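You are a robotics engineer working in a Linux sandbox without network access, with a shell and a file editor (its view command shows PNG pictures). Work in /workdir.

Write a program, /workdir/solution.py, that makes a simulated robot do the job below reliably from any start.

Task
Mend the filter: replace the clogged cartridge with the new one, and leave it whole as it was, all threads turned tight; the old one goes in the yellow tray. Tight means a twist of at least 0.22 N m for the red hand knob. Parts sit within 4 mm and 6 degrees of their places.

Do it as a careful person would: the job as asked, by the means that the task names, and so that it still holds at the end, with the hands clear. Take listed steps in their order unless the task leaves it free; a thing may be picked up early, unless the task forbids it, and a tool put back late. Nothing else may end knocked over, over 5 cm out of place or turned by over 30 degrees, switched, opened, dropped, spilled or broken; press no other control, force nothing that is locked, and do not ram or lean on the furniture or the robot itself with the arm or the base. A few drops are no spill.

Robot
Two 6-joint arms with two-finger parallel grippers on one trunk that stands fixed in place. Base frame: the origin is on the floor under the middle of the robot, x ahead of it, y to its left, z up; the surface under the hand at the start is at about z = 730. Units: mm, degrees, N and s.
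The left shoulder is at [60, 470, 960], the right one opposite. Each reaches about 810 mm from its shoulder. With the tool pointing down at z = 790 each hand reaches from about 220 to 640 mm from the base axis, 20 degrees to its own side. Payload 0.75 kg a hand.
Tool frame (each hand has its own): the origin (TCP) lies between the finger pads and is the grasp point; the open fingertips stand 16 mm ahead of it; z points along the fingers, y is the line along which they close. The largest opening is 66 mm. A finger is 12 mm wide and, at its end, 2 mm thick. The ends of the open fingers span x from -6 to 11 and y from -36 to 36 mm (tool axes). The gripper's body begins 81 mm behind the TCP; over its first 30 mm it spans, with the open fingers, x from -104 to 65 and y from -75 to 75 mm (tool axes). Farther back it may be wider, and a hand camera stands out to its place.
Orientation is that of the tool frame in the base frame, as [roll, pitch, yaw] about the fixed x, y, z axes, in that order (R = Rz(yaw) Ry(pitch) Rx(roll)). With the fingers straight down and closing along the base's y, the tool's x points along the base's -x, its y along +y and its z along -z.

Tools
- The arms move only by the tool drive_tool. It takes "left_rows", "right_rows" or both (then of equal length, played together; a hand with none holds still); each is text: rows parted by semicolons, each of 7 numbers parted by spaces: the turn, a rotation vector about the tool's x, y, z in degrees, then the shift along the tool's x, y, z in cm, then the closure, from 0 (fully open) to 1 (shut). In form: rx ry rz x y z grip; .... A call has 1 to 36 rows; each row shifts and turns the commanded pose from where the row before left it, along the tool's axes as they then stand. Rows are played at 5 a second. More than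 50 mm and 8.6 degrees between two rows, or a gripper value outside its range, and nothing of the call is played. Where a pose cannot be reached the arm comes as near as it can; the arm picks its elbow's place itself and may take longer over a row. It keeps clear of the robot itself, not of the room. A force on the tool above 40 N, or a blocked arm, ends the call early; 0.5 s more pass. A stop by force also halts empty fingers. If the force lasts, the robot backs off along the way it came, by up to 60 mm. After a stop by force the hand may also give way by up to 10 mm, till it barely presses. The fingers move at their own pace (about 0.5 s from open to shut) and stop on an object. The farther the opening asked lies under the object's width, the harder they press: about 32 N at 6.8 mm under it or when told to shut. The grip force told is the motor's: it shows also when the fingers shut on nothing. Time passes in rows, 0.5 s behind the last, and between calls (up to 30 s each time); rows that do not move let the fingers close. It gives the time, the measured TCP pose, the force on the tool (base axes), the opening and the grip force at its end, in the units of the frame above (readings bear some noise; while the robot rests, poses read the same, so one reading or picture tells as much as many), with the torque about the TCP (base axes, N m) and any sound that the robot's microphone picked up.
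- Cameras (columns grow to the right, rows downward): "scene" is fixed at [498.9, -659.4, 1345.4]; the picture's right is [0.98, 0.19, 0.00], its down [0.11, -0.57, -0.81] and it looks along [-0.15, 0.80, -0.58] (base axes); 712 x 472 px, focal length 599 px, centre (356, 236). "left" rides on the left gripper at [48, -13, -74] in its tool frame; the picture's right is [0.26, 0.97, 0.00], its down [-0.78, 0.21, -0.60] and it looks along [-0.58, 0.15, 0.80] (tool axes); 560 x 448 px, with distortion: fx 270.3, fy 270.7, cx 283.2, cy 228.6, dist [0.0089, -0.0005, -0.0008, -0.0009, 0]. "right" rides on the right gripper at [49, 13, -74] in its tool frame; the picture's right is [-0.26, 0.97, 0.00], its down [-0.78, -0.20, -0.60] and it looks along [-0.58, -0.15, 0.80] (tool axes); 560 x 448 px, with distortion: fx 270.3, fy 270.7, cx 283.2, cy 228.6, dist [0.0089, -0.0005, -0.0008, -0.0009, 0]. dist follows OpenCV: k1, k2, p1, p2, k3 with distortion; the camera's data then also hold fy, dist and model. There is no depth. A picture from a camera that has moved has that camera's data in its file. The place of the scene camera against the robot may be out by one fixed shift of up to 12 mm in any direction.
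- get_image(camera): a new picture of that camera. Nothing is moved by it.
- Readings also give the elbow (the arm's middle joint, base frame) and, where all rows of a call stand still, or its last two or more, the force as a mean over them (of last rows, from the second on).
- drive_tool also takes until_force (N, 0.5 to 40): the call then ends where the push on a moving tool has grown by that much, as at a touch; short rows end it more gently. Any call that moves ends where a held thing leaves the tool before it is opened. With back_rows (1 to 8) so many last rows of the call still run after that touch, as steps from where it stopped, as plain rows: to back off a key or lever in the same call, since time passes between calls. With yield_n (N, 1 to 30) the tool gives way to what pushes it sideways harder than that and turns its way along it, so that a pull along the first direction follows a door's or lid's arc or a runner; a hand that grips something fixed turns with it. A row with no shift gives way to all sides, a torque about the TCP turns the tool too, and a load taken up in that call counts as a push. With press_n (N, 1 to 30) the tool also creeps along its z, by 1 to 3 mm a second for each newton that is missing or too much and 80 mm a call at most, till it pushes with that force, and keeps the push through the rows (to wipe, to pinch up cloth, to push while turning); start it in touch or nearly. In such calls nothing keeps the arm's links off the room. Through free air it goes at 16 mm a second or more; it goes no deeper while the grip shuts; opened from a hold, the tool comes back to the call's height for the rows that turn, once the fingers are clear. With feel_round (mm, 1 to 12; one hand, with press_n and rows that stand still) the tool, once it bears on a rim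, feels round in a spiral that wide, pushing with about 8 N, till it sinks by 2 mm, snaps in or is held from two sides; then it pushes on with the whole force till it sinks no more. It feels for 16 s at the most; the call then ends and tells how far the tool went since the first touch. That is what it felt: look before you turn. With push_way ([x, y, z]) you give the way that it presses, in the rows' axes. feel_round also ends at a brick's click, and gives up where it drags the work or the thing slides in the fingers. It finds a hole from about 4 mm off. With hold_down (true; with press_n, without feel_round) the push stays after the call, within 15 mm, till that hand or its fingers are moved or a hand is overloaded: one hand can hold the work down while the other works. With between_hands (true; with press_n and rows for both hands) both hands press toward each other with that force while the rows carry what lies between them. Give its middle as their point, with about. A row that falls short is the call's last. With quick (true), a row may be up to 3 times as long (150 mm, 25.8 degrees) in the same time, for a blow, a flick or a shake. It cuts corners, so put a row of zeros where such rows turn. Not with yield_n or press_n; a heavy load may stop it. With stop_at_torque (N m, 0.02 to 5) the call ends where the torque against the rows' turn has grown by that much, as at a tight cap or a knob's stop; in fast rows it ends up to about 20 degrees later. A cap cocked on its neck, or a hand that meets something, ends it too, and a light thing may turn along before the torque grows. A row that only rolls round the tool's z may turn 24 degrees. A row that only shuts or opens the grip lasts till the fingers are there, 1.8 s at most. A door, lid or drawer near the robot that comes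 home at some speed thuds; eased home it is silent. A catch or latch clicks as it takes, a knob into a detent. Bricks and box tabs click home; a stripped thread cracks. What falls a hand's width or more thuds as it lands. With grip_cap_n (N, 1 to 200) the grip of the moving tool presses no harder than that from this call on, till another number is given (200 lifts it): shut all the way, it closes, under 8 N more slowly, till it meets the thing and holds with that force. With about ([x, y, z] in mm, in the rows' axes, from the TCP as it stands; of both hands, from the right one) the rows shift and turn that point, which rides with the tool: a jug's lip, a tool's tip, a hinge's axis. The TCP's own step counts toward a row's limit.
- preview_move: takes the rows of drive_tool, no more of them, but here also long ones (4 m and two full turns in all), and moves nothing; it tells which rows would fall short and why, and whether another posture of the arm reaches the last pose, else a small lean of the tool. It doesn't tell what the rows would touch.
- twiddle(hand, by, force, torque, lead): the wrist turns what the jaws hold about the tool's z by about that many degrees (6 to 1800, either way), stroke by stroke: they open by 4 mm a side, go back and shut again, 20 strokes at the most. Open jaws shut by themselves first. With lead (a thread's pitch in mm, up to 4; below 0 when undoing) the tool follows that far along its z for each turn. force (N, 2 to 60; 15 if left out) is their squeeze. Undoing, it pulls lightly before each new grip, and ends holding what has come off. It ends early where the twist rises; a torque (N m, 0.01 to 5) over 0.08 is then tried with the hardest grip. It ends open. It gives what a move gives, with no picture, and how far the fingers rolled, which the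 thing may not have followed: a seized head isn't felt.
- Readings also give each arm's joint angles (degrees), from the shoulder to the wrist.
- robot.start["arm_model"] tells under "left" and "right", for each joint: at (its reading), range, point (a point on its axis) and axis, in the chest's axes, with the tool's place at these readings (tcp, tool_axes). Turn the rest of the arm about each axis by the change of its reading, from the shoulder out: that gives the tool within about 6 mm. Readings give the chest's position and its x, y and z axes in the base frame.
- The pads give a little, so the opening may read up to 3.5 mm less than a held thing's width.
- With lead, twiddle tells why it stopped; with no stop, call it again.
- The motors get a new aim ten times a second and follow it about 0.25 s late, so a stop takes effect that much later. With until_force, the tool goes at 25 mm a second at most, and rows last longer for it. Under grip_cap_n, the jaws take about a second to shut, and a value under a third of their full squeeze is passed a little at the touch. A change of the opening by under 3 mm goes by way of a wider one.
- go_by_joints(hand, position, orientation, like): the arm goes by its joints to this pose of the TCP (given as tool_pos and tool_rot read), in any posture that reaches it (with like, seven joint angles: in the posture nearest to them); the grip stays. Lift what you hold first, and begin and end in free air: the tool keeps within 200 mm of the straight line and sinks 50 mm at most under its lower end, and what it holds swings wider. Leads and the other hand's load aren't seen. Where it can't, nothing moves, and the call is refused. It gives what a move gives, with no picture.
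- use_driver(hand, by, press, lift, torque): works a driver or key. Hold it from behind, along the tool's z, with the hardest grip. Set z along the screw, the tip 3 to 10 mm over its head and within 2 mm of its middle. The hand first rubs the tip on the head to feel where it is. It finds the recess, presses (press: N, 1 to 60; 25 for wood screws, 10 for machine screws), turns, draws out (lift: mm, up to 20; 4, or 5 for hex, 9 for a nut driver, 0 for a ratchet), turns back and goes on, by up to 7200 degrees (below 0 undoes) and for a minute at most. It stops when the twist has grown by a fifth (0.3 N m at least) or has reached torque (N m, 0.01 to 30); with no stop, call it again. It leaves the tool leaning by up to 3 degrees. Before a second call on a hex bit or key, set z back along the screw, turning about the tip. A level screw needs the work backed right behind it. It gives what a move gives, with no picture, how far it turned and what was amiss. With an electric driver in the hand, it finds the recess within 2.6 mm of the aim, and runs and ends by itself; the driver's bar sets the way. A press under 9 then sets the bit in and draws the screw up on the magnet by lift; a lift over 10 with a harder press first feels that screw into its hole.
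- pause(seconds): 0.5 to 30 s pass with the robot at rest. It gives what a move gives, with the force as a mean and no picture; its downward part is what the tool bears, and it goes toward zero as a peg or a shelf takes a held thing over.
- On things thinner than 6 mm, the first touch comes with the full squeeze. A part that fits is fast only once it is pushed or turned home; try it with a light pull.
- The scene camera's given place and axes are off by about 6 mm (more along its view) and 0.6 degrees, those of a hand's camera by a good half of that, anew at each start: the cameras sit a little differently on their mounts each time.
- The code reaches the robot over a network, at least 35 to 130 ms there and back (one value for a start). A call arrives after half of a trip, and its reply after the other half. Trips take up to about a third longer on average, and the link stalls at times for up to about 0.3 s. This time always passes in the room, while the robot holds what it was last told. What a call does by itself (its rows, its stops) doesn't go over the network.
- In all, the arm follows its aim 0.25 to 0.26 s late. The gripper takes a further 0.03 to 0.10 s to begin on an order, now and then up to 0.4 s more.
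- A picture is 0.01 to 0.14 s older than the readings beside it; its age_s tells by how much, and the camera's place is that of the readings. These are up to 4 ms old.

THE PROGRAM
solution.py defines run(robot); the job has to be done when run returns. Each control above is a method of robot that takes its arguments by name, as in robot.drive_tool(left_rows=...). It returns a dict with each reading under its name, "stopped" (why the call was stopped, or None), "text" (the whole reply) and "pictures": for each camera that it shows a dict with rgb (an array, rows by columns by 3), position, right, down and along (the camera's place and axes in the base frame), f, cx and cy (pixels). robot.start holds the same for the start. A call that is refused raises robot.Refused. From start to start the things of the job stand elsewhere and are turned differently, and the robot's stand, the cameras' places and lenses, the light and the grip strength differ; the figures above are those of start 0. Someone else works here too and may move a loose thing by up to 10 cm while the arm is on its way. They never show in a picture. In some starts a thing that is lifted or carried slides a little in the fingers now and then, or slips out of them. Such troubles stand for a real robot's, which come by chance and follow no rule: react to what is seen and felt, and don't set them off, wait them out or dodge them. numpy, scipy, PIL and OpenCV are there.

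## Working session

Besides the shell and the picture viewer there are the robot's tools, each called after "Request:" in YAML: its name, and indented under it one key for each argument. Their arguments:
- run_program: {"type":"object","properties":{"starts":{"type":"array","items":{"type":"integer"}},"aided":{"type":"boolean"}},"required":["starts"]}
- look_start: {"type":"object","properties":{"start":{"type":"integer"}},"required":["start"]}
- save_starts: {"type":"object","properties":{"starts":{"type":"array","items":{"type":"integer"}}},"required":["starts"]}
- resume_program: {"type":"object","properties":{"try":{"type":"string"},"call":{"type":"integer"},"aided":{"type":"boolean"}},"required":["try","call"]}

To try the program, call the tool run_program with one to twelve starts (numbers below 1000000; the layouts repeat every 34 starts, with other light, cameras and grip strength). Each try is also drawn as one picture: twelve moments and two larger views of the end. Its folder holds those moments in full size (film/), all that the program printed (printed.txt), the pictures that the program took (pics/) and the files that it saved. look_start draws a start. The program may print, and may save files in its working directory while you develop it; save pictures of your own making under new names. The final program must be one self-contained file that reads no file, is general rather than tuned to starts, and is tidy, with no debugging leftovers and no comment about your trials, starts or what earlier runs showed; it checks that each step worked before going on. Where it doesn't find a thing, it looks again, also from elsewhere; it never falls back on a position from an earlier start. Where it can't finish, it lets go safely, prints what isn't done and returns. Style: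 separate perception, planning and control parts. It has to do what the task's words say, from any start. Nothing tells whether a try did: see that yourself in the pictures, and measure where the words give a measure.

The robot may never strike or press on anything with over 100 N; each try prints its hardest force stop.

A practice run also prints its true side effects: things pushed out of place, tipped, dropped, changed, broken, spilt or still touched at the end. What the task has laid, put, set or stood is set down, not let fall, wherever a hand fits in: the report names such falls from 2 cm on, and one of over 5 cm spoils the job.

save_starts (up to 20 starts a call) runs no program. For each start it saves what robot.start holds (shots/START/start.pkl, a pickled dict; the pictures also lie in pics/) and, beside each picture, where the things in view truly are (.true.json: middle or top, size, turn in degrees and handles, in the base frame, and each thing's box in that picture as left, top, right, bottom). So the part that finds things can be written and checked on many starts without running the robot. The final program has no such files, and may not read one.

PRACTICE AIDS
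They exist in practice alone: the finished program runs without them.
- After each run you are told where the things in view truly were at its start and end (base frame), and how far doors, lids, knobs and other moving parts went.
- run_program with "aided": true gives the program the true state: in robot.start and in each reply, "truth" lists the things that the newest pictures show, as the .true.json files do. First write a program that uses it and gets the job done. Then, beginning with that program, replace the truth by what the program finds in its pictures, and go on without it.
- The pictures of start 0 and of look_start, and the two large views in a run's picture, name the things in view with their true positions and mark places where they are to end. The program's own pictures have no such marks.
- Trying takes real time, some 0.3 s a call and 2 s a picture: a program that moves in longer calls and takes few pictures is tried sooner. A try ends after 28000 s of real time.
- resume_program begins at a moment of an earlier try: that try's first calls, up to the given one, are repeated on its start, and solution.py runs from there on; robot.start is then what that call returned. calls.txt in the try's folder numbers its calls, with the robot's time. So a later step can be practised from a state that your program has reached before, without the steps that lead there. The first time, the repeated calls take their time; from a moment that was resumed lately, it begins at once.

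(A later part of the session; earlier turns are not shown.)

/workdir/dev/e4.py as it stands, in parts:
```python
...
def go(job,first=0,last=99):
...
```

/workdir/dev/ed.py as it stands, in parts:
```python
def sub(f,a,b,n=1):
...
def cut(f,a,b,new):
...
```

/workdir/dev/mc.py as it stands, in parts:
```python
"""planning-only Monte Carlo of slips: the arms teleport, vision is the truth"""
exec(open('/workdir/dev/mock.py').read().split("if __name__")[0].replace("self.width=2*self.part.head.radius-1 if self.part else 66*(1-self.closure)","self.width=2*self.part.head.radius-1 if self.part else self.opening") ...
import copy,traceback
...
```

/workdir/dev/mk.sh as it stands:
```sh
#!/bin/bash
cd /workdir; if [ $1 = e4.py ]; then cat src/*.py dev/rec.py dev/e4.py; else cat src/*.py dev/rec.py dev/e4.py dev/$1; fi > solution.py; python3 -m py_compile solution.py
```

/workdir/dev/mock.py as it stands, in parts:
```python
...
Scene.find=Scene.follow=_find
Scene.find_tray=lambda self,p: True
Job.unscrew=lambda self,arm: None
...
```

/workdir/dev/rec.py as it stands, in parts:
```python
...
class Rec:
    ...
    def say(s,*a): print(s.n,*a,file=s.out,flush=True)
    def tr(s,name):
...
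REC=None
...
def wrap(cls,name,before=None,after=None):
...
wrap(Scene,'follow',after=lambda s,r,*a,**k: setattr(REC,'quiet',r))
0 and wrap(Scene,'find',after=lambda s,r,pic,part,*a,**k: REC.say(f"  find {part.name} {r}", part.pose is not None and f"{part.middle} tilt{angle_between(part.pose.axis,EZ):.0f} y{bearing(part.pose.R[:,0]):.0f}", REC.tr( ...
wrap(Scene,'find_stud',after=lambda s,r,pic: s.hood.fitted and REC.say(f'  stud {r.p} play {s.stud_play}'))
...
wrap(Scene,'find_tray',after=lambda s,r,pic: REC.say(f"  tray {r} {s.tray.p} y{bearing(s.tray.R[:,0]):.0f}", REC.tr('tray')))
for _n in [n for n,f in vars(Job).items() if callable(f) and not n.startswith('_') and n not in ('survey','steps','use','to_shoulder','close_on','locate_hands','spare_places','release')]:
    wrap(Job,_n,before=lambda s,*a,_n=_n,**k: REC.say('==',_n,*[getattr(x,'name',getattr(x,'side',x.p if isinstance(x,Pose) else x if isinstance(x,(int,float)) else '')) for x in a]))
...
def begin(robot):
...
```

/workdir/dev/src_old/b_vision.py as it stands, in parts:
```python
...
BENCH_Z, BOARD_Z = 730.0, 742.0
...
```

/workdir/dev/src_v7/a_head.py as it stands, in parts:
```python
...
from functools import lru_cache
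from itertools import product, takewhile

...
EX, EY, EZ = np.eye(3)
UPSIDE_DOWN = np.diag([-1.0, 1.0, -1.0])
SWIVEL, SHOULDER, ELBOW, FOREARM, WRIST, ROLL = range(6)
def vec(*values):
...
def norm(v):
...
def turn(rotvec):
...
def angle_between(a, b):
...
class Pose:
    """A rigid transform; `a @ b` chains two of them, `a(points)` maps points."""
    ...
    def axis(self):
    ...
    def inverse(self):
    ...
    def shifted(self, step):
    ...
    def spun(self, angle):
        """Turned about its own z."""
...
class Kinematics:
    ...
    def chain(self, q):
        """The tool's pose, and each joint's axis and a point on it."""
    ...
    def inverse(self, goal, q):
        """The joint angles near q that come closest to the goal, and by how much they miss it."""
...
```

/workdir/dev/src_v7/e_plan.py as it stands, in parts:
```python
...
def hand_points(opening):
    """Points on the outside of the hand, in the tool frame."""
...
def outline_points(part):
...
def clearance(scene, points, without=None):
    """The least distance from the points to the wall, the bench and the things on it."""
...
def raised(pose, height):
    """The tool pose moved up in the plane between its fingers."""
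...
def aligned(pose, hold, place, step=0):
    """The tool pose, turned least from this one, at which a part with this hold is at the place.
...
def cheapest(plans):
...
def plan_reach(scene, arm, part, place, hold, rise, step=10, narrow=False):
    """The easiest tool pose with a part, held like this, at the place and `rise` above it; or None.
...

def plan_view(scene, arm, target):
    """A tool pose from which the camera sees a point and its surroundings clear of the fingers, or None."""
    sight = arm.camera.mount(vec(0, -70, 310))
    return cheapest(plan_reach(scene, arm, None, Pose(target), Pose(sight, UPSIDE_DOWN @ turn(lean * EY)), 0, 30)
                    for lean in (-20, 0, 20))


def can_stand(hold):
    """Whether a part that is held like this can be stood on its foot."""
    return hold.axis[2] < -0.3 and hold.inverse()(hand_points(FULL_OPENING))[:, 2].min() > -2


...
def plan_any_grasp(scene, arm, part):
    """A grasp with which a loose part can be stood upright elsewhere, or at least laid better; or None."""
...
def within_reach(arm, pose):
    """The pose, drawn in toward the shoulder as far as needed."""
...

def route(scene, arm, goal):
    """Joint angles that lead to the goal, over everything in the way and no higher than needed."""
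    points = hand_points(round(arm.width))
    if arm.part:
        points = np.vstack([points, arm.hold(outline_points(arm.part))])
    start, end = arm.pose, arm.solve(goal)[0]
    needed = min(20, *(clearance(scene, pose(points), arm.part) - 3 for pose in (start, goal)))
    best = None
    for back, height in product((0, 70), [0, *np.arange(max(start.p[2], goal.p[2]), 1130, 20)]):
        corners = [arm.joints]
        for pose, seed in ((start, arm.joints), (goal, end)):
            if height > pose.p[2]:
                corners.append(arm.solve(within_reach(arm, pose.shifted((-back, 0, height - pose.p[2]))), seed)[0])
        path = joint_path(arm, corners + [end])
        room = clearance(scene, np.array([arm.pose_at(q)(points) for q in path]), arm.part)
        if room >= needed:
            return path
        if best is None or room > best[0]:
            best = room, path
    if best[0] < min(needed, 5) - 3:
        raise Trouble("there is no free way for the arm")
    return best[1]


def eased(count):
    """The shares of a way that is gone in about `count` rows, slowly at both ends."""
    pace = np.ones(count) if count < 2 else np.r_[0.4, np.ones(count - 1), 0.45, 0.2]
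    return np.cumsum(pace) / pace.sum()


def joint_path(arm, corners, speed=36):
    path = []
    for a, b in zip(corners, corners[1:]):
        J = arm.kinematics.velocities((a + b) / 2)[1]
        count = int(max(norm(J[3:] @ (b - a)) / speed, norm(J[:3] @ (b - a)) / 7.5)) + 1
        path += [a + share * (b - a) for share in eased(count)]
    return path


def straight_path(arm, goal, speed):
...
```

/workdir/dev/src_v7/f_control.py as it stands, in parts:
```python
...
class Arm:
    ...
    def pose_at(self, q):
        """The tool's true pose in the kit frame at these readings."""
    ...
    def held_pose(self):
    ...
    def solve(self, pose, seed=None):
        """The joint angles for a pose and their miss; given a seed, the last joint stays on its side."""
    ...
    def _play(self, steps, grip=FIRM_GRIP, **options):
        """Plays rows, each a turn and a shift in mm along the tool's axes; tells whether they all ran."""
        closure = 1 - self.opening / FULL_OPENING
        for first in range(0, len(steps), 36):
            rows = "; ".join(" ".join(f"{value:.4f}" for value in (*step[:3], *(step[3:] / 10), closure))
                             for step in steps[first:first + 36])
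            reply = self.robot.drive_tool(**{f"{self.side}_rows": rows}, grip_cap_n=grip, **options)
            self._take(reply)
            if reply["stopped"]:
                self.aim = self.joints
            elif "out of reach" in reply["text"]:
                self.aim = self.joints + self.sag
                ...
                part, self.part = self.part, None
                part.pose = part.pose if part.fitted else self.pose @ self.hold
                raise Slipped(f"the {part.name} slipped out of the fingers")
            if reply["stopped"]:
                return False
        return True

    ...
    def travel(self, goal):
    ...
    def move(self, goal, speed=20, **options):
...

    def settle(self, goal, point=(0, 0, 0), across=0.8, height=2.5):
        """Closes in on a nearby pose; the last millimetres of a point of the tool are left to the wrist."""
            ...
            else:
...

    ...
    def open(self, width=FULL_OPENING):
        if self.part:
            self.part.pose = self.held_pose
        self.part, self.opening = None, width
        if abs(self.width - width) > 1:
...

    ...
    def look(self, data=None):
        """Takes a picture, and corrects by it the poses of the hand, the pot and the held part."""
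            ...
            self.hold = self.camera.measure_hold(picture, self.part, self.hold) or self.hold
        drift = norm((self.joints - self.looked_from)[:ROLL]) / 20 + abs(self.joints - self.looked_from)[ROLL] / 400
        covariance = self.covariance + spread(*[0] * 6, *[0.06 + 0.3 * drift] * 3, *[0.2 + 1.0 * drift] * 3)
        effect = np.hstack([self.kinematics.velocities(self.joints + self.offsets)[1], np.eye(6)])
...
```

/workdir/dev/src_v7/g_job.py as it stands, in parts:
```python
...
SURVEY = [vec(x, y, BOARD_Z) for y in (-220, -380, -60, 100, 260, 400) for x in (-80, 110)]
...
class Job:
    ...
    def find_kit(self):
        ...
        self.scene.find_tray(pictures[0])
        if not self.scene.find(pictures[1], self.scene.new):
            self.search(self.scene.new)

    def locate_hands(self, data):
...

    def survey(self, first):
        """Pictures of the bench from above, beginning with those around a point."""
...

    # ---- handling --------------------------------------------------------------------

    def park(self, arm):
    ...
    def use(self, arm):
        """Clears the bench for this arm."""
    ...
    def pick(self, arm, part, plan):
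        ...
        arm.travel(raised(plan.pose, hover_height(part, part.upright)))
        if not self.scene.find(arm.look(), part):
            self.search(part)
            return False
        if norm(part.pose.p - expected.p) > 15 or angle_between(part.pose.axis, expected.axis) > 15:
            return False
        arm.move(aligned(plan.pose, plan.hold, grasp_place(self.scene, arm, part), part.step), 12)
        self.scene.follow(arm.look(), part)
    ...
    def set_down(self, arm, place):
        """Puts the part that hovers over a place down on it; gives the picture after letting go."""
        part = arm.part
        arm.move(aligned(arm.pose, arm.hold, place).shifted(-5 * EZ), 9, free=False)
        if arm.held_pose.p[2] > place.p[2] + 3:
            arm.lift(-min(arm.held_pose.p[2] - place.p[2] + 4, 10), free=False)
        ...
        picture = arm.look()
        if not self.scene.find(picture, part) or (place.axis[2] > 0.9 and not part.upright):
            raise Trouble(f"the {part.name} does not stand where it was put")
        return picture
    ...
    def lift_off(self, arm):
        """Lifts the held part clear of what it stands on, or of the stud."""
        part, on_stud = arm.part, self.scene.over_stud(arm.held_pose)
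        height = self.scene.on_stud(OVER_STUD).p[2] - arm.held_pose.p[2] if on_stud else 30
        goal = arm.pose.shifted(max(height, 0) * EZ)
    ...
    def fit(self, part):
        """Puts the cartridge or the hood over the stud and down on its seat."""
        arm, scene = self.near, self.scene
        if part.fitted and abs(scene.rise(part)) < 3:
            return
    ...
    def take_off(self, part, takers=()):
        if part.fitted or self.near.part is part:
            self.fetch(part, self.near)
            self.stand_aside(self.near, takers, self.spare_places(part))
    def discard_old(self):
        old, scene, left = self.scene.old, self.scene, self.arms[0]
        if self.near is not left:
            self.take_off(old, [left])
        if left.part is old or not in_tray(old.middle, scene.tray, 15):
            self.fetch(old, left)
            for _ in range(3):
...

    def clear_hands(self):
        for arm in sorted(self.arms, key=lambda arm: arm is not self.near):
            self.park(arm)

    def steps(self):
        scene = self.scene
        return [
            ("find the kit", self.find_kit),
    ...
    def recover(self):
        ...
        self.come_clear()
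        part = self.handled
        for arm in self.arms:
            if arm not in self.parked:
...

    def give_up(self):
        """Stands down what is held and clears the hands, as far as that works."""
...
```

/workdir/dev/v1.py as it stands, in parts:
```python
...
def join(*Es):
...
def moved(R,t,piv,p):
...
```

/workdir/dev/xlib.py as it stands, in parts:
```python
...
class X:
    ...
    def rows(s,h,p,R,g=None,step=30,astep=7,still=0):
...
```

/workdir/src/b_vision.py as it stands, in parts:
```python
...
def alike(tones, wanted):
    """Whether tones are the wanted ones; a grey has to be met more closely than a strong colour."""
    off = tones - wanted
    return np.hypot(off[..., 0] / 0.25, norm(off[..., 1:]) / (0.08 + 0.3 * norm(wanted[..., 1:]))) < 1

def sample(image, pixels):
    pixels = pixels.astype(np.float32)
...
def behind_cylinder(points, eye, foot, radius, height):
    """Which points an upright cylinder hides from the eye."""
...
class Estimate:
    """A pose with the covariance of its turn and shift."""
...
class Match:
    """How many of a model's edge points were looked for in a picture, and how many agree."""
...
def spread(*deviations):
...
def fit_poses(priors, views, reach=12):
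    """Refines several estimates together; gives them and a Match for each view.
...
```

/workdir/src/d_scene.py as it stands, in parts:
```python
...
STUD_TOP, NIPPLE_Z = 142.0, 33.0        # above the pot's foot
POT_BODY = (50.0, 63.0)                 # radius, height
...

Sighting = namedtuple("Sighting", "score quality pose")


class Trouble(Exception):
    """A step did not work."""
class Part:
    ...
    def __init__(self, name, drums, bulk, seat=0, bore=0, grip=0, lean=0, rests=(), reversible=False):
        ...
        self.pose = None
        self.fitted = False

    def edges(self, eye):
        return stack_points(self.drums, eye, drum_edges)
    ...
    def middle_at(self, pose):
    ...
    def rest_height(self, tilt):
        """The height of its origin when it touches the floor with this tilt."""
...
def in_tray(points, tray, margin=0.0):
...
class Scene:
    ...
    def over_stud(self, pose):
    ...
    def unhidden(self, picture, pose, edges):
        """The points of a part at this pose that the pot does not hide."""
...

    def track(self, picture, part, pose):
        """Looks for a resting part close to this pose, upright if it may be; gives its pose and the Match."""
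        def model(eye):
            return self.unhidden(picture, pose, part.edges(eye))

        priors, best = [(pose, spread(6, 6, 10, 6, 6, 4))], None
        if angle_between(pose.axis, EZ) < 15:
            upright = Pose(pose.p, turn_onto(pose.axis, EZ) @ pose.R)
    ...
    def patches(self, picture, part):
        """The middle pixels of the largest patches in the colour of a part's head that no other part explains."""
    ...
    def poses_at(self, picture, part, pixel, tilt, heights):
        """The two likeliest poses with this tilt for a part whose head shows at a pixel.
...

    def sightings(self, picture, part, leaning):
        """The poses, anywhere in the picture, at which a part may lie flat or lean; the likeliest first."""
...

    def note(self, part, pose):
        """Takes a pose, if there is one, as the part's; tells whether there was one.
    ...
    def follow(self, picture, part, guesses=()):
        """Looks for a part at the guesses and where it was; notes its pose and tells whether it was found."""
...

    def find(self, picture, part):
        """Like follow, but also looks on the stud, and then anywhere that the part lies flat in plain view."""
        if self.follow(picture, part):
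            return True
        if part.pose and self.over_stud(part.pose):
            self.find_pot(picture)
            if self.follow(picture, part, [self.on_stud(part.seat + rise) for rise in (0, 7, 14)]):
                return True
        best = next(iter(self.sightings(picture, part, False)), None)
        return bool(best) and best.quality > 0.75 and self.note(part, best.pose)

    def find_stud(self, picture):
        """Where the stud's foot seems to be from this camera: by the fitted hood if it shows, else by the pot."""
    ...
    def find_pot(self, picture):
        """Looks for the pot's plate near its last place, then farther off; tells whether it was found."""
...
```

View /tmp/m.png

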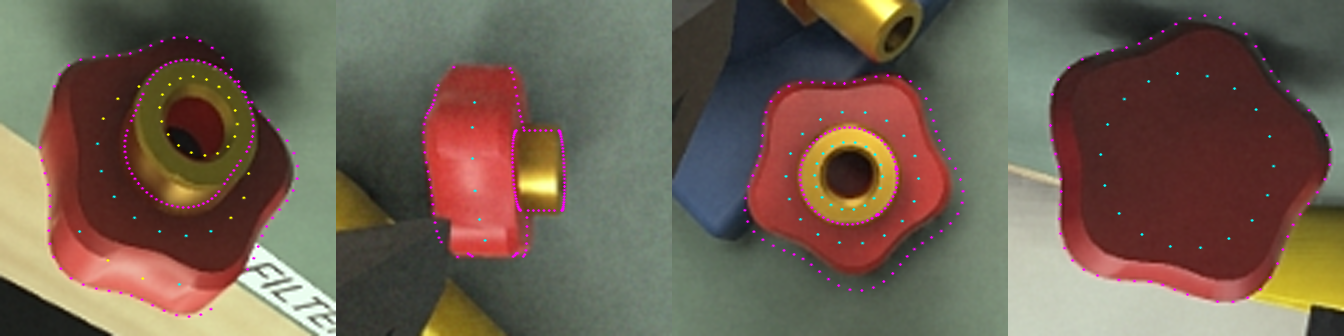

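```bash
cd /workdir; python3 - <<'E'
exec(open('/workdir/dev/ed.py').read())
cut('src/b_vision.py','''    off = tones - wanted''','def sample(','''    off, strength = tones - wanted, 0.3 * norm(wanted[..., 1:])
    return np.hypot(off[..., 0] / (0.25 + strength), norm(off[..., 1:]) / (0.08 + strength)) < 1


''')
cut('src/d_scene.py','    def sightings(self','    def note(self','''    def sightings(self, picture, part):
        """The five likeliest poses of a part that may lie or lean anywhere in the picture, the best first."""
        rests = [(tilt, [height]) for tilt, height in part.rests]
        for tilt in range(0, 181, 18):
            rests.append((tilt, part.rest_height(tilt) + np.arange(0, STUD_TOP if tilt <= 90 else 20, 13)))
        others, found = [other.middle for other in self.parts if other is not part and other.pose], []
        for pixel, rest in product(self.patches(picture, part), rests):
            for guess in self.poses_at(picture, part, pixel, *rest):
                pose, match = self.track(picture, part, guess)
                quality = self.quality(picture, part, pose, match)
                if match.count >= 28 and quality > 0.5 and all(norm(part.middle_at(pose) - p) > 25 for p in others):
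                    found.append((match.count * quality, pose))
        return [pose for _, pose in sorted(found, key=lambda entry: -entry[0])[:5]]

    def confirm(self, first, second, part, guesses):
        """Fits a part to two pictures, whose cameras may disagree a little; tells whether it fits both."""
        best, disagreement = (0, None), Estimate(Pose(), spread(0.01, 0.01, 0.01, 1.5, 1.5, 1.5))
        for guess in guesses:
            views = [(first, self.model(first, part, guess), lambda pose, shift: first.camera.inverse() @ shift @ pose),
                     (second, self.model(second, part, guess), lambda pose, _: second.camera.inverse() @ pose)]
            (fit, _), matches = fit_poses([Estimate(guess, spread(10, 10, 10, 8, 8, 8)), disagreement], views, 18)
            counts = [match.count for match in matches]
            qualities = [self.quality(view[0], part, fit.pose, match) for view, match in zip(views, matches)]
            if np.dot(counts, qualities) > max(best[0], 45) and min(qualities) > 0.45 and min(counts) >= 18:
                best = np.dot(counts, qualities), fit.pose
        return self.note(part, best[1])

''')
cut('src/d_scene.py','    def find(self, picture, part)','    def find_stud','''    def find(self, picture, part):
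        """Like follow, but a part that was over the stud is also looked for on it."""
        if self.follow(picture, part):
            return True
        if part.pose is None or not self.over_stud(part.pose):
            return False
        self.find_pot(picture)
        return self.follow(picture, part, [self.on_stud(part.seat + rise) for rise in (0, 7, 14)])

''')
sub('src/d_scene.py','''    def track(self, picture, part, pose):
        """Looks for a resting part close to this pose, upright if it may be; gives its pose and the Match."""
        def model(eye):
            return self.unhidden(picture, pose, part.edges(eye))

        priors, best = [(pose, spread(6, 6, 10, 6, 6, 4))], None
''','''    def model(self, picture, part, pose):
        return lambda eye: self.unhidden(picture, pose, part.edges(eye))

    def track(self, picture, part, pose):
        """Looks for a resting part close to this pose, upright if it may be; gives its pose and the Match."""
        model, priors, best = self.model(picture, part, pose), [(pose, spread(6, 6, 10, 6, 6, 4))], None
''')
sub('src/d_scene.py','''Sighting = namedtuple("Sighting", "score quality pose")


''','')
sub('src/d_scene.py','''        self.fitted = False

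    def edges''','''        self.fitted = self.fallen = False       # on the stud; not set down since it last slipped

    def edges''')
sub('src/f_control.py','''                part.pose = part.pose if part.fitted else self.pose @ self.hold
''','''                if not part.fitted:
                    part.pose, part.fallen = self.pose @ self.hold, True
''')
sub('src/f_control.py','''            self.part.pose = self.held_pose
''','''            self.part.pose, self.part.fallen = self.held_pose, False
''')
sub('src/f_control.py','''        drift = norm((self.joints - self.looked_from)[:ROLL]) / 20 + abs(self.joints - self.looked_from)[ROLL] / 400
''','''        moved = abs(self.joints - self.looked_from)
        drift = min(norm(moved[:ROLL]) / 20 + moved[ROLL] / 400, 3)
''')
sub('src/f_control.py','''    def settle(self''','''    def descend(self, goal, speed, **options):
        """Moves down to a pose from straight above it."""
        above = raised(goal, self.pose.p[2] - goal.p[2])
        if norm(above.p - self.pose.p) > 4:
            self.move(above)
        self.move(goal, speed, **options)

    def settle(self''')
cut('src/e_plan.py','def plan_view','def can_stand','''def plan_view(scene, arm, target, unlike=None):
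    """A tool pose from which the camera sees a point clear of the fingers and of the pot, or None.

    unlike: a place from which the point has been seen already.
    """
    sight, plans = arm.camera.mount(vec(0, -70, 310)), []
    for lean, spin in product((-20, 0, 20), range(0, 360, 30)):
        place, hold = Pose(target).spun(spin), Pose(sight, UPSIDE_DOWN @ turn(lean * EY))
        eye = (place @ hold.inverse())(arm.camera.mount.p)
        if unlike is None or angle_between(eye - target, unlike - target) > 25:
            plan = plan_reach(scene, arm, None, place, hold, 0, 360)
            hidden = behind_cylinder(target[None], eye, scene.pot.p, POT_BODY[0] + 15, STUD_TOP - 20)[0]
            plans.append(plan and plan._replace(cost=plan.cost + 100 * hidden))
    return cheapest(plans)


''')
cut('src/e_plan.py','def route(','def eased','''def route(scene, arm, goal):
    """Joint angles that lead to the goal, over everything in the way; a held part is kept low as far as it can be."""
    points = hand_points(round(arm.width))
    if arm.part:
        points = np.vstack([points, arm.hold(outline_points(arm.part))])
    start, end = arm.pose, arm.solve(goal)[0]
    needed = min(20, *(clearance(scene, pose(points), arm.part) - 3 for pose in (start, goal)))

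    def corner(share, z, back=0):
        q = arm.joints + share * (end - arm.joints)
        pose = arm.pose_at(q)
        return arm.solve(within_reach(arm, pose.shifted((-back, 0, z - pose.p[2]))), q)[0]

    def room(path):
        return clearance(scene, np.array([arm.pose_at(q)(points) for q in path]), arm.part)

    def free_until(shares, z):
        return [shares[0], *takewhile(lambda share: room([corner(share, z)]) >= needed + 5, shares[1:])][-1]

    first, last, shares = start.p[2], goal.p[2], np.linspace(0, 1, 21)
    spans = [(0, 1)]
    if arm.part:
        spans.insert(0, (free_until(shares, first) if first < last + 25 else 0,
                         free_until(shares[::-1], last) if last < first + 25 else 1))
    ways = ([corner(rise, first), corner(rise, z, back), corner(sink, z, back), corner(sink, last)]
            for (rise, sink), back, z in product(spans, (0, 70), np.arange(max(first, last), 1130, 20)) if rise < sink)
    best = None
    for corners in chain([[]] if arm.part is None or abs(last - first) < 25 else [], ways, [[]]):
        path = joint_path(arm, [arm.joints, *corners, end])
        if room(path) >= needed:
            return path
        if best is None or room(path) > best[0]:
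            best = room(path), path
    if best[0] < min(needed, 5) - 3:
        raise Trouble("there is no free way for the arm")
    return best[1]


''')
sub('src/e_plan.py','''    path = []
    for a, b in zip(corners, corners[1:]):
''','''    """Joint angles that lead through the corners, leaving out those that lie close to the next or the first."""
    def apart(a, b):
        return abs(a - b).max() > 0.7

    inner = [a for a, b in zip(corners[1:], corners[2:]) if apart(a, b) and apart(a, corners[0])]
    path = []
    for a, b in zip([corners[0], *inner], [*inner, corners[-1]]):
''')
sub('src/a_head.py','import product, takewhile','import chain, product, takewhile')
g='src/g_job.py'
sub(g,'''        if not self.scene.find(pictures[1], self.scene.new):
            self.search(self.scene.new)
''','''        self.search(self.scene.new, pictures[1])
''')
cut(g,'    def survey(self','    # ---- handling','''    def view(self, target, unlike=None):
        """A picture of a point from above, by the empty hand that has it easiest; or None."""
        plans = {arm: plan_view(self.scene, arm, target, unlike) for arm in self.arms if arm.part is None}
        able = [arm for arm, plan in plans.items() if plan]
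        if not able:
            return None
        arm = min(able, key=lambda arm: plans[arm].cost + 15 * (arm in self.parked))
        self.use(arm)
        arm.travel(plans[arm].pose)
        return arm.look()

    def search(self, part, picture):
        """Finds a part that may be anywhere: in this picture or in others, from where it was last outward."""
        scene = self.scene
        last = part.middle if part.pose else SURVEY[0]
        below = scene.on_stud(part.seat + part.grip).p if part.pose and scene.over_stud(part.pose) else vec(*last[:2], BOARD_Z)
        targets = [below, *sorted([*SURVEY, scene.on_stud(STUD_TOP).p], key=lambda target: norm((target - last)[:2]))]
        for picture in filter(None, chain([picture], map(self.view, targets))):
            if part.fitted and scene.find(picture, part):
                return
            guesses = scene.sightings(picture, part)
            for _ in range(2):
                second = guesses and self.view(part.middle_at(guesses[0]), picture.camera.p)
                if not second:
                    break
                further = scene.sightings(second, part)
                if scene.confirm(picture, second, part, guesses + further):
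                    return
                picture, guesses = second, further
        raise Trouble(f"the {part.name} is not to be seen")

    def locate(self, part, picture):
        """Finds a part; tells whether the picture showed it where it was expected."""
        expected = self.scene.find(picture, part)
        if not expected:
            self.search(part, picture)
        return expected

''')
sub(g,'''        if not self.scene.find(arm.look(), part):
            self.search(part)
            return False
''','''        if not self.locate(part, arm.look()):
            return False
''')
sub(g,'arm.move(aligned(plan.pose, plan.hold, grasp_place','arm.descend(aligned(plan.pose, plan.hold, grasp_place')
sub(g,'arm.move(aligned(arm.pose, arm.hold, place).shifted(-5','arm.descend(aligned(arm.pose, arm.hold, place).shifted(-5')
sub(g,'''        if not self.scene.find(picture, part) or (place.axis[2] > 0.9 and not part.upright):
''','''        self.locate(part, picture)
        if place.axis[2] > 0.9 and not part.upright:
''')
sub(g,'''        part, on_stud = arm.part, self.scene.over_stud(arm.held_pose)
''','''        part = arm.part
        on_stud = norm((part.middle_at(arm.held_pose) - self.scene.pot.p)[:2]) < POT_BODY[0] + 5
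''')
sub(g,'if part.fitted and abs(scene.rise(part)) < 3:','if part.fitted and not part.fallen and abs(scene.rise(part)) < 3:')
sub(g,'''        if part.fitted or self.near.part is part:
''','''        if part.fitted or part.fallen or self.near.part is part:
''')
sub(g,'''        if self.near is not left:
            self.take_off(old, [left])
        if left.part is old or not in_tray(old.middle, scene.tray, 15):
''','''        if self.near is not left and (old.fitted or self.near.part is old):
            self.take_off(old, [left])
        again, old.fallen = old.fallen and plan_any_grasp(scene, left, old), False
        if again or left.part is old or not in_tray(old.middle, scene.tray, 15):
''')
cut(g,'    def clear_hands','    def steps','''    def clear_hands(self):
        """Ends with both hands far from the things, if it can be with one camera on the filter."""
        if not self.view(self.scene.on_stud(STUD_TOP).p):
            for arm in self.arms:
                self.park(arm)

''')
cut(g,'''        part = self.handled
''','    def give_up','''        for arm in [arm for arm in self.arms if arm not in self.parked][:1]:
            picture = arm.look()
            self.scene.find_pot(picture)
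            if self.handled and arm.part is None:
                self.locate(self.handled, picture)

''')
sub('dev/rec.py',"0 and wrap","wrap(Scene,'sightings',after=lambda s,r,pic,part: REC.say(f'  sightings {part.name}',*[f'{part.middle_at(p).round()}t{angle_between(p.axis,EZ):.0f}' for p in r[:3]],REC.tr(part.name)))\nwrap(Scene,'confirm',after=lambda s,r,a,b,part,g: REC.say(f'  confirm {part.name} {r}',r and f'{part.middle} tilt{angle_between(part.pose.axis,EZ):.0f}',REC.tr(part.name)))\n0 and wrap")
sub('dev/rec.py',"('survey','steps'","('view','locate','park','steps'")
sub('dev/mock.py',"Scene.find_tray=","Job.search=lambda self,part,p: None\nScene.find_tray=")
E
export OMP_NUM_THREADS=1; time python3 dev/mock.py 0 1 2 4 8 9 10 21 32 | cut -c1-330
```

```text
0 [ 470. -100.] right r^kno0 c70 r:kno->(-70,-260)c40 r^hoo12 c58 r:hoo->(-50,-150)c8 r^old12 c46 r:old->(-90,110)c11 l^old12 c12 l:old->(0,245)c10 r^new12 c10 r^hoo12 c8 r^kno0 c58 3.5s rows 837
1 [ 470. -100.] right r^new-110 c257 lean-110 yz0.00 q[-13.  51. -39.] r:new->(37,-181)t90c33 r^new-50 c45 lean-50 yz0.00 q[-63.  45.  53.] r:new->(-90,-120)c28q[ 94.  42. 144.] r^kno0 c70 r:kno->(-70,-210)c40 r^hoo12 c56 r:hoo->(30,-150)c9 r^old12 c46 r:old->(-90,110)c11 l^old12 c12 l:old->(0,245)c10 r^new12 c8 r^hoo12 c9 r^kno
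2 [420.  50.] left l^kno0 c71 l:kno->(30,130)c43 l^hoo12 c57 l:hoo->(-80,120)c8 l^old12 c46 l:old->(0,245)c8 r^new12 c10 r:new->(-90,-50)c11 l^new12 c14 l^hoo12 c8 l^kno0 c63 2.2s rows 886
4 [420. -50.] right r^new100 c218 lean100 yz0.00 q[ -6.  54. 146.] r:new->(42,-160)t90c23 r^new-50 c40 lean-50 yz0.00 q[-93.  31.  42.] r:new->(-40,-130)c28q[ 98.  39. 142.] r^kno0 c71 r:kno->(-60,-220)c40 r^hoo12 c57 r:hoo->(60,-190)c9 r^old12 c46 r:old->(-90,50)c11 l^old12 c13 l:old->(0,245)c9 r^new12 c8 r^hoo12 c9 r^kno0 c59 
8 [470.  50.] left r^new110 c229 lean110 yz0.00 q[-13.  48. 145.] r:new->(-3,-181)t90c23 r^new-50 c39 lean-50 yz0.00 q[-47.  62.  61.] r:new->(-90,-50)c31q[ -80.   35. -113.] l^kno0 c96 l:kno->(30,130)c47 l^hoo12 c91 l:hoo->(-80,120)c8 l^old12 c79 l:old->(0,245)c8 l^new12 c12 l^hoo12 c8 l^kno0 c63 4.5s rows 983
9 [420.   0.] right r^kno0 c98 r:kno->(-20,-250)c47 r^hoo12 c96 r:hoo->(30,-150)c10 r^old12 c83 r:old->(-90,0)c11 l^old12 c13 l:old->(0,245)c8 r^new12 c8 r^hoo12 c9 r^kno0 c59 3.3s rows 847
10 [420. 100.] left r^new110 c227 lean110 yz0.00 q[-14.  45. 143.] r:new->(17,-181)t90c27 r^new-50 c40 lean-50 yz0.00 q[-43.  69.  62.] r:new->(-90,-120)c30q[ 82.  39. 122.] l^kno0 c47 l:kno->(30,130)c42 l^hoo12 c55 l:hoo->(-80,120)c7 l^old12 c46 l:old->(0,245)c7 l^new12 c11 l^hoo12 c7 l^kno0 c61 3.9s rows 928
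21 [470. 100.] left l^kno0 c70 l:kno->(30,130)c43 l^hoo12 c58 l:hoo->(-80,120)c8 l^old12 c46 l:old->(0,245)c8 r^new20 c20 r:new->(-90,-120)c10 l^new12 c11 l^hoo12 c8 l^kno0 c62 1.6s rows 791
32 [420. 150.] left l^kno0 c47 l:kno->(30,130)c42 l^hoo12 c55 l:hoo->(-80,120)c7 l^old12 c46 l:old->(0,245)c7 r^new12 c11 r:new->(-90,-150)c11 l^new12 c11 l^hoo12 c7 l^kno0 c60 1.9s rows 767
real	0m56.690s
user	0m56.548s
sys	0m0.091s
```

```bash
cd /workdir; cat > dev/e8.py <<'E'
# recovery test: the test rig lets go of the carried part now and then
HAZARD={'knob':1/70,'hood':1/80,'new cartridge':1/110,'old cartridge':1/110}
def run(robot):
    job=begin(robot); rng=np.random.default_rng(int(abs(robot.start['left_force'][0]*1000+robot.start['right_force'][1]*37+robot.start['left_tool_pos'][0]*10)))
    drive=robot.drive_tool; state=dict(left=3,last=0)
    class Rig:
        def __getattr__(s,n): return getattr(robot,n)
        def drive_tool(s,**k):
            key=[x for x in k if x.endswith('_rows')][0]; arm=job.arms[key=='right_rows']; rows=k[key].split('; '); part=arm.part
            if part and not part.fitted and state['left']>0 and REC.n>state['last']+25 and 'stop_at_torque' not in k:
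                high=max(arm.held_pose.p[2],(arm.pose_at(arm.aim)@arm.hold).p[2])>830
                if rng.random()<len(rows)*HAZARD[part.name]*(1 if high else 0.3):
                    i=int(rng.integers(0,max(1,min(len(rows)-2,28)))); state['left']-=1; state['last']=REC.n
                    REC.say('DROP',part.name,i,len(rows)); print(REC.n,'DROP',part.name)
                    rows+=['0 0 0 0 0 0 '+rows[-1].split()[-1]]*8; rows=rows[:36]
                    for j in range(i,i+4): rows[j]=' '.join(rows[j].split()[:6]+['%.3f'%max(0,1-(part.width+9)/66)])
                    k[key]='; '.join(rows)
            return drive(**k)
    REC._r=Rig()
    go(job)
E
dev/mk.sh e8.py; cat > dev/sm.sh <<'E'
#!/bin/bash
# short trace: sm.sh run lo hi
awk -v a=${2:-0} -v b=${3:-9999} '$1>=a && $1<=b' /workdir/runs/$1/trace.txt | grep -E "== (pick|put|search|fit|take_off|disc|screw_on|stand_up)|sightings|confirm|find |!!!|DROP|Error|Traceback" | cut -c1-${4:-140}
E
chmod +x dev/sm.sh
```

```text
(no output)
```

Request:
run_program:
  starts: [36,39,40,45]
  aided: true

```text
start 36: the program ran to its end; ended at 525 s after 272 calls; force stops 0; side effects: none; picture: runs/020_start36/film.png
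truly, at the start (base frame, mm): new cartridge middle [481.0, -245.0, 784.0], turned -144.0 degrees; filter hood middle [420.0, 50.0, 834.0], turned -90.0 degrees; red hand knob middle [420.0, 50.0, 885.0], turned -90.0 degrees; clogged cartridge middle [420.0, 50.0, 804.0], turned -90.0 degrees; yellow tray top [420.0, 295.0, 746.0], turned -90.0 degrees; yellow tray middle [420.0, 295.0, 757.0], turned -90.0 degrees; dust filter pot middle [420.0, 50.0, 813.0], turned -90.0 degrees; filter kit board middle [410.0, 50.0, 736.0], turned -90.0 degrees
truly, at the end (base frame, mm): new cartridge middle [421.0, 50.0, 804.0], turned -13.0 degrees; filter hood middle [420.0, 49.0, 834.0], turned -19.0 degrees; red hand knob middle [420.0, 50.0, 885.0], turned -170.0 degrees; clogged cartridge middle [423.0, 294.0, 788.0], turned -69.0 degrees; yellow tray top [420.0, 295.0, 746.0], turned -90.0 degrees; dust filter pot middle [420.0, 50.0, 813.0], turned -90.0 degrees; yellow tray middle [420.0, 295.0, 757.0], turned -90.0 degrees; filter kit board middle [410.0, 50.0, 736.0], turned -90.0 degrees
truly, parts that move: blue mailer left inner wall turns from 90 (shut) to 0 (open) degrees: 0 at the start, 0 to 0 on the way, 0 at the end
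67 DROP hood
68 take off the hood: the hood slipped out of the fingers
169 fit the new cartridge: the new cartridge does not go over the stud
DONE

start 39: the program ran to its end; ended at 395 s after 212 calls; force stops 0; side effects: none; picture: runs/020_start39/film.png
truly, at the start (base frame, mm): new cartridge middle [489.0, -115.0, 784.0], turned -35.0 degrees; filter hood middle [420.0, 50.0, 834.0], turned -90.0 degrees; red hand knob middle [420.0, 50.0, 885.0], turned -90.0 degrees; clogged cartridge middle [420.0, 50.0, 804.0], turned -90.0 degrees; yellow tray top [420.0, 295.0, 746.0], turned -90.0 degrees; dust filter pot middle [420.0, 50.0, 813.0], turned -90.0 degrees; filter kit board middle [410.0, 50.0, 736.0], turned -90.0 degrees; yellow tray middle [420.0, 295.0, 757.0], turned -90.0 degrees
truly, at the end (base frame, mm): new cartridge middle [419.0, 49.0, 804.0], turned 9.0 degrees; filter hood middle [421.0, 49.0, 834.0], turned -88.0 degrees; red hand knob middle [420.0, 49.0, 885.0], turned 77.0 degrees; clogged cartridge middle [422.0, 293.0, 788.0], turned -80.0 degrees; yellow tray top [420.0, 295.0, 746.0], turned -90.0 degrees; dust filter pot middle [420.0, 49.0, 813.0], turned -90.0 degrees; yellow tray middle [420.0, 295.0, 757.0], turned -90.0 degrees; filter kit board middle [410.0, 50.0, 736.0], turned -90.0 degrees; blue mailer left inner wall middle [115.0, -686.0, 731.0], turned to 0.0 degrees (shut 90.0, open 0.0)
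truly, parts that move: blue mailer left inner wall turns from 90 (shut) to 0 (open) degrees: 0 at the start, 0 to 0 on the way, 0 at the end
DONE

start 40: the program ran to its end; ended at 455 s after 220 calls; force stops 0; side effects: none; picture: runs/020_start40/film.png
truly, at the start (base frame, mm): new cartridge middle [378.0, -347.0, 784.0], turned -127.0 degrees; filter hood middle [420.0, -50.0, 834.0], turned -90.0 degrees; red hand knob middle [420.0, -50.0, 885.0], turned -90.0 degrees; clogged cartridge middle [420.0, -50.0, 804.0], turned -90.0 degrees; yellow tray top [420.0, 195.0, 746.0], turned -90.0 degrees; dust filter pot middle [420.0, -50.0, 813.0], turned -90.0 degrees; filter kit board middle [410.0, -50.0, 736.0], turned -90.0 degrees; yellow tray middle [420.0, 195.0, 757.0], turned -90.0 degrees
truly, at the end (base frame, mm): new cartridge middle [421.0, -49.0, 804.0], turned 41.0 degrees; filter hood middle [421.0, -49.0, 834.0], turned -68.0 degrees; red hand knob middle [421.0, -50.0, 885.0], turned 1.0 degrees; clogged cartridge middle [421.0, 193.0, 788.0], turned -102.0 degrees; yellow tray top [420.0, 195.0, 746.0], turned -90.0 degrees; dust filter pot middle [421.0, -50.0, 813.0], turned -91.0 degrees; filter kit board middle [410.0, -50.0, 736.0], turned -90.0 degrees; yellow tray middle [420.0, 195.0, 757.0], turned -90.0 degrees; spindle leaflet middle [524.0, 680.0, 863.0], turned -90.0 degrees
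65 DROP hood
66 take off the hood: the hood slipped out of the fingers
DONE

start 45: the program ran to its end; ended at 434 s after 218 calls; force stops 0; side effects: none; picture: runs/020_start45/film.png
truly, at the start (base frame, mm): new cartridge middle [376.0, -360.0, 784.0], turned -53.0 degrees; filter hood middle [420.0, -50.0, 834.0], turned -90.0 degrees; red hand knob middle [420.0, -50.0, 885.0], turned -90.0 degrees; clogged cartridge middle [420.0, -50.0, 804.0], turned -90.0 degrees; yellow tray top [420.0, 195.0, 746.0], turned -90.0 degrees; yellow tray middle [420.0, 195.0, 757.0], turned -90.0 degrees; dust filter pot middle [420.0, -50.0, 813.0], turned -90.0 degrees; filter kit board middle [410.0, -50.0, 736.0], turned -90.0 degrees
truly, at the end (base frame, mm): new cartridge middle [422.0, -49.0, 804.0], turned 11.0 degrees; filter hood middle [421.0, -49.0, 834.0], turned -82.0 degrees; red hand knob middle [420.0, -50.0, 885.0], turned -145.0 degrees; clogged cartridge middle [436.0, 302.0, 785.0], turned -96.0 degrees; yellow tray top [434.0, 301.0, 742.0], turned -97.0 degrees; dust filter pot middle [420.0, -50.0, 813.0], turned -90.0 degrees; yellow tray middle [434.0, 302.0, 753.0], turned -97.0 degrees; filter kit board middle [410.0, -50.0, 736.0], turned -90.0 degrees; spindle leaflet middle [524.0, 680.0, 863.0], turned -90.0 degrees
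60 DROP knob
94 DROP old cartridge
131 DROP hood
132 fit the hood: the hood slipped out of the fingers
DONE
```

```bash
cd /workdir; awk '$1>=128 && $1<=182' runs/020_start36/trace.txt | grep -v "draw_off\|checkpoint" | sed -E 's/q\[[^]]*\] //; s/dq\[[^]]*\] //; s/Tz[-0-9.]* //' | cut -c1-190 | head -70
```

```text
128 l t271.5 r8 p[-88.8 -47.7 832.3] F[ 3.9 -7.5 -1.4] w51.3 held[-89.4 -46.7 762.3][ 0.2 -0.8]  
129 l t272.9 r4 p[-88.9 -47.8 846. ] F[ 0.5  0.6 -1.7] w51.3 held[-89.5 -46.9 775.9][ 0.2 -0.7]  
129 == bring_over_stud left
130 l t276.9 r17 p[ -0.9  -3.5 966.9] F[-0.1 -0.6 -1.2] w51.3 held[ -1.2  -3.4 896.9][0.  0.1]  
131   look l 1 b82/88 pl16/18 derr[-0.1  0.1  0.  -5.6 -0.  -0.9] pot[ 0.  -1.1] y-0.1 T(0 0 813 y-90 t0) hold[-0.2  0.3 -0. ] lean11.4,0.1 mid[ -1.6  -3.  940.1] T(-1 -2 940 y-13 t0)
131   find_pot False [  0.   -1.1 742. ] y-0.1 T(0 0 813 y-90 t0)
131 == thread_on left  1.2
132 l t278.9 r4 p[ -0.5   1.9 956.4] F[-0.3  1.7 -2.4] w51.3 held[ -1.    1.7 886.8][ 0.1 -0. ]  
133   look l 1 b77/82 pl17/18 derr[-0.1 -0.1  0.1 -4.7 -0.1 -1. ] pot[-0.2 -0.6] y-0.1 T(0 0 813 y-90 t0) hold[-0.1  0.3 -0. ] lean11.4,0.0 mid[ -0.2   1.4 929.4] T(0 1 929 y-13 t0)
134 l t280.7 r4 p[  0.6  -1.7 956.9] F[ 0.1  0.3 -2.1] w51.3 held[  0.8  -3.1 887.4][-0.4  1. ]  
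135 l t282.1 r4 p[ -0.5  -0.6 958.2] F[-3.4  4.5 -3.2] w51.3 held[ -0.6  -1.7 888.7][-0.1  0.7]  
136 l t283.9 r6 p[  1.1  -0.9 952.7] F[-1.3  1.9 -0.5] w51.3 held[  1.1  -1.5 883.2][-0.2  0.3]  
137 l t285.6 r5 p[  0.3  -1.  958.6] F[ 6.9 -8.5  0.9] w51.3 held[  0.5  -2.4 889.2][-0.4  1. ]  
137 == thread_on left  1.2
138   look l 1 b79/85 pl19/19 derr[-0.2 -0.   0.1 -4.8  0.1 -1.1] pot[-0.2 -0.7] y-0.2 T(0 0 813 y-90 t0) hold[-0.1  0.3 -0. ] lean11.3,0.0 mid[  0.1  -1.6 931.7] T(1 -1 931 y-13 t1)
139 l t287.6 r6 p[ -0.4   0.  951.8] F[-5.4  5.  -0.6] w51.3 held[ -1.   -0.5 882.3][0.3 0.2]  
140 l t289.2 r5 p[  0.5  -1.  958.9] F[ 4.7 -6.5 -0.1] w51.3 held[  0.6  -2.4 889.4][-0.3  1. ]  
140 == thread_on left  1.2
141   look l 1 b79/84 pl18/19 derr[-0.2 -0.1  0.1 -4.9  0.1 -1.1] pot[-0.2 -0.7] y-0.2 T(0 0 813 y-90 t0) hold[-0.1  0.3 -0. ] lean11.3,-0.0 mid[  0.4  -1.7 932. ] T(1 -1 932 y-13 t0)
142 l t290.8 r4 p[  2.2  -0.1 959.1] F[ 3.  -3.8 -0.1] w51.3 held[  3.1  -1.2 889.7][-0.9  0.8]  
143 l t292.6 r6 p[  2.2  -0.3 951.6] F[-4.   4.4 -1.6] w51.3 held[  2.4  -0.7 882.2][-0.4  0.2]  
144 l t294.2 r5 p[  2.7  -0.9 961.6] F[ 1.7 -3.4  0. ] w51.3 held[  3.9  -2.4 892.1][-1.2  1.1]  
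144 == thread_on left  1.2
145 l t295.6 r4 p[ -1.6   3.1 957.6] F[-2.9  3.1 -3.2] w51.3 held[ -1.6   2.4 888.1][-0.2  0.4]  
146   look l 1 b77/80 pl16/17 derr[-0.2 -0.1  0.1 -4.8  0.1 -1. ] pot[-0.1 -0.8] y-0.2 T(0 0 813 y-90 t0) hold[-0.1  0.3 -0. ] lean11.4,0.0 mid[ -1.8   2.8 930.6] T(-1 3 931 y-13 t0)
147 l t297.2 r4 p[ -0.9   1.  958.8] F[-2.1  2.4 -2.6] w51.3 held[ -0.8  -0.3 889.3][-0.3  0.9]  
148 l t298.6 r4 p[ -1.2   2.6 959.3] F[-2.3  3.5 -3.9] w51.3 held[ -1.3   2.  889.8][-0.2  0.4]  
149 l t300.5 r6 p[ -0.5   1.6 951.2] F[-6.9  6.7 -0.7] w51.3 held[ -0.9   1.4 881.7][ 0.2 -0.1]  
150 l t302.1 r5 p[ -1.    1.8 954. ] F[ 3.8 -4.2  0.2] w51.3 held[ -1.4   1.6 884.5][0.1 0. ]  
150 == thread_on left  1.2
151 l t303.5 r4 p[ -0.6  -2.7 962. ] F[-4.3  4.3 -4.5] w51.3 held[ -0.1  -3.5 892.5][-0.7  0.5]  
152   look l 1 b80/85 pl18/18 derr[-0.2 -0.   0.1 -4.9  0.2 -1. ] pot[-0.3 -0.8] y-0.3 T(0 0 813 y-90 t0) hold[-0.2  0.3 -0. ] lean11.3,0.0 mid[ -0.7  -3.1 935. ] T(0 -3 935 y-13 t0)
153 l t305.1 r4 p[ -1.2  -3.2 962. ] F[ 0.   0.3 -0.8] w51.3 held[ -0.9  -4.3 892.4][-0.5  0.7]  
154 l t306.6 r4 p[ -0.8  -2.8 960.8] F[-4.2  5.8 -4.4] w51.3 held[ -0.6  -3.4 891.3][-0.4  0.3]  
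155 l t308.4 r6 p[  0.4  -3.8 951.3] F[-2.3  4.   4.7] w51.3 held[  0.4  -3.9 881.8][-0.3 -0.1]  
156 l t310.1 r5 p[ -0.7  -3.9 957.8] F[-0.7  0.1 -1.9] w51.3 held[ -0.6  -4.8 888.3][-0.4  0.5]  
156 == thread_on left  1.2
157   look l 1 b76/82 pl18/18 derr[-0.2 -0.1  0.1 -4.8  0.3 -1.1] pot[-0.2 -0.9] y-0.1 T(0 0 813 y-90 t0) hold[-0.1  0.3 -0. ] lean11.1,0.0 mid[ -0.5  -4.4 930.9] T(0 -4 931 y-13 t0)
158 l t311.6 r4 p[  1.5   1.5 957.1] F[-0.6  0.9 -2.7] w51.3 held[  1.5   0.9 887.7][-0.2  0.4]  
159 l t313.2 r5 p[  1.    1.  950.8] F[-4.6  5.8  0.7] w51.3 held[  0.5   0.9 881.4][ 0.2 -0.1]  
160 l t314.9 r5 p[  1.7   1.7 955.8] F[ 2.4 -2.9 -1.5] w51.3 held[  1.8   1.3 886.4][-0.2  0.1]  
160 == thread_on left  1.2
161   look l 1 b78/82 pl17/20 derr[-0.2 -0.   0.1 -4.9  0.2 -1. ] pot[-0.2 -0.9] y-0.2 T(0 0 813 y-90 t0) hold[-0.1  0.3 -0. ] lean11.3,0.0 mid[  1.4   1.5 928.9] T(2 2 929 y-14 t1)
162 l t316.4 r4 p[ -1.9  -0.6 960.3] F[ 2.4 -2.6 -0.3] w51.3 held[ -1.7  -1.6 890.9][-0.4  0.6]  
163 l t318.3 r6 p[ -0.9  -0.9 950.1] F[-4.5  7.   0.7] w51.3 held[ -1.3  -0.7 880.6][ 0.1 -0.3]  
164 l t320.1 r6 p[ -2.2  -1.1 957.5] F[ 5.8 -5.2  1. ] w51.3 held[ -2.2  -1.9 888.1][-0.3  0.4]  
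164 == thread_on left  1.2
165   look l 1 b77/82 pl16/17 derr[-0.2 -0.1  0.1 -4.8  0.1 -1.1] pot[-0.3 -0.8] y-0.3 T(0 0 813 y-90 t0) hold[-0.1  0.3 -0. ] lean11.3,-0.0 mid[ -2.2  -1.6 930.5] T(-2 -1 930 y-14 t0)
166 l t321.7 r4 p[  1.   -3.3 962.5] F[ 2.  -1.5  0.9] w51.3 held[  1.5  -4.4 893.1][-0.6  0.7]  
167 l t323.1 r4 p[  1.6  -3.8 959.2] F[ 4.4 -4.6  0.5] w51.3 held[  1.9  -4.5 889.7][-0.4  0.4]  
168 l t324.9 r6 p[  1.5  -3.5 950.8] F[-1.9  3.1  5. ] w51.3 held[  1.3  -3.4 881.4][-0.  -0.3]  
169 l t326.6 r5 p[  1.3  -3.8 961. ] F[ 4.9 -5.7  1.8] w51.3 held[  1.8  -4.8 891.6][-0.6  0.7]  
169 !!! fit the new cartridge: the new cartridge does not go over the stud
169 == recover
169 == come_clear
170 l t327.4 r1 p[  1.1  -4.  960.8] F[ 1.4 -1.3 -0.8] w51.3 held[  1.6  -5.  891.4][-0.6  0.7]  
170 == lift_off left
171 l t328.6 r3 p[  0.5  -3.3 964.6] F[-0.4  0.1 -4. ] w51.3 held[  0.9  -4.1 895.1][-0.5  0.5]  
172   look l 1 b83/87 pl18/20 derr[-0.2 -0.1  0.1 -4.8  0.1 -1. ] pot[-0.4 -0.7] y-0.6 T(0 0 813 y-90 t0) hold[-0.1  0.3 -0. ] lean11.5,0.0 mid[  0.4  -3.7 937.7] T(1 -3 938 y-14 t0)
172   find_pot False [ -0.4  -0.7 742. ] y-0.6 T(0 0 813 y-90 t0)
172 == fit new cartridge
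172 == fetch new cartridge left
172 == bring_over_stud left
173 l t330.5 r4 p[ -0.8  -1.4 966.8] F[ 5.1 -5.9  2. ] w51.3 held[ -1.2  -1.5 897.3][ 0.1 -0.1]  
174   look l 1 b81/85 pl18/19 derr[-0.3 -0.1  0.1 -4.9 -0.  -1.2] pot[-0.4 -0.5] y-0.4 T(0 0 813 y-90 t0) hold[-0.1  0.3 -0. ] lean11.6,0.0 mid[ -1.2  -1.6 939.6] T(-1 -1 939 y-13 t1)
174   find_pot False [ -0.4  -0.5 742. ] y-0.4 T(0 0 813 y-90 t0)
174 == thread_on left  1.2
175 l t332.4 r4 p[ -0.3   0.4 957.6] F[ 1.7 -2.1 -1. ] w51.3 held[ -0.3   0.  888.1][-0.2  0.1]  
176   look l 1 b78/83 pl17/17 derr[-0.2 -0.1  0.1 -4.9  0.1 -1.1] pot[-0.1 -0.7] y-0.1 T(0 0 813 y-90 t0) hold[-0.1  0.3 -0. ] lean11.6,0.1 mid[ -0.5   0.3 930.7] T(0 1 931 y-13 t0)
177 l t334.0 r4 p[ -1.   -0.6 958. ] F[-0.5  0.3 -0.4] w51.3 held[ -1.1  -1.2 888.5][-0.1  0.3]  
```

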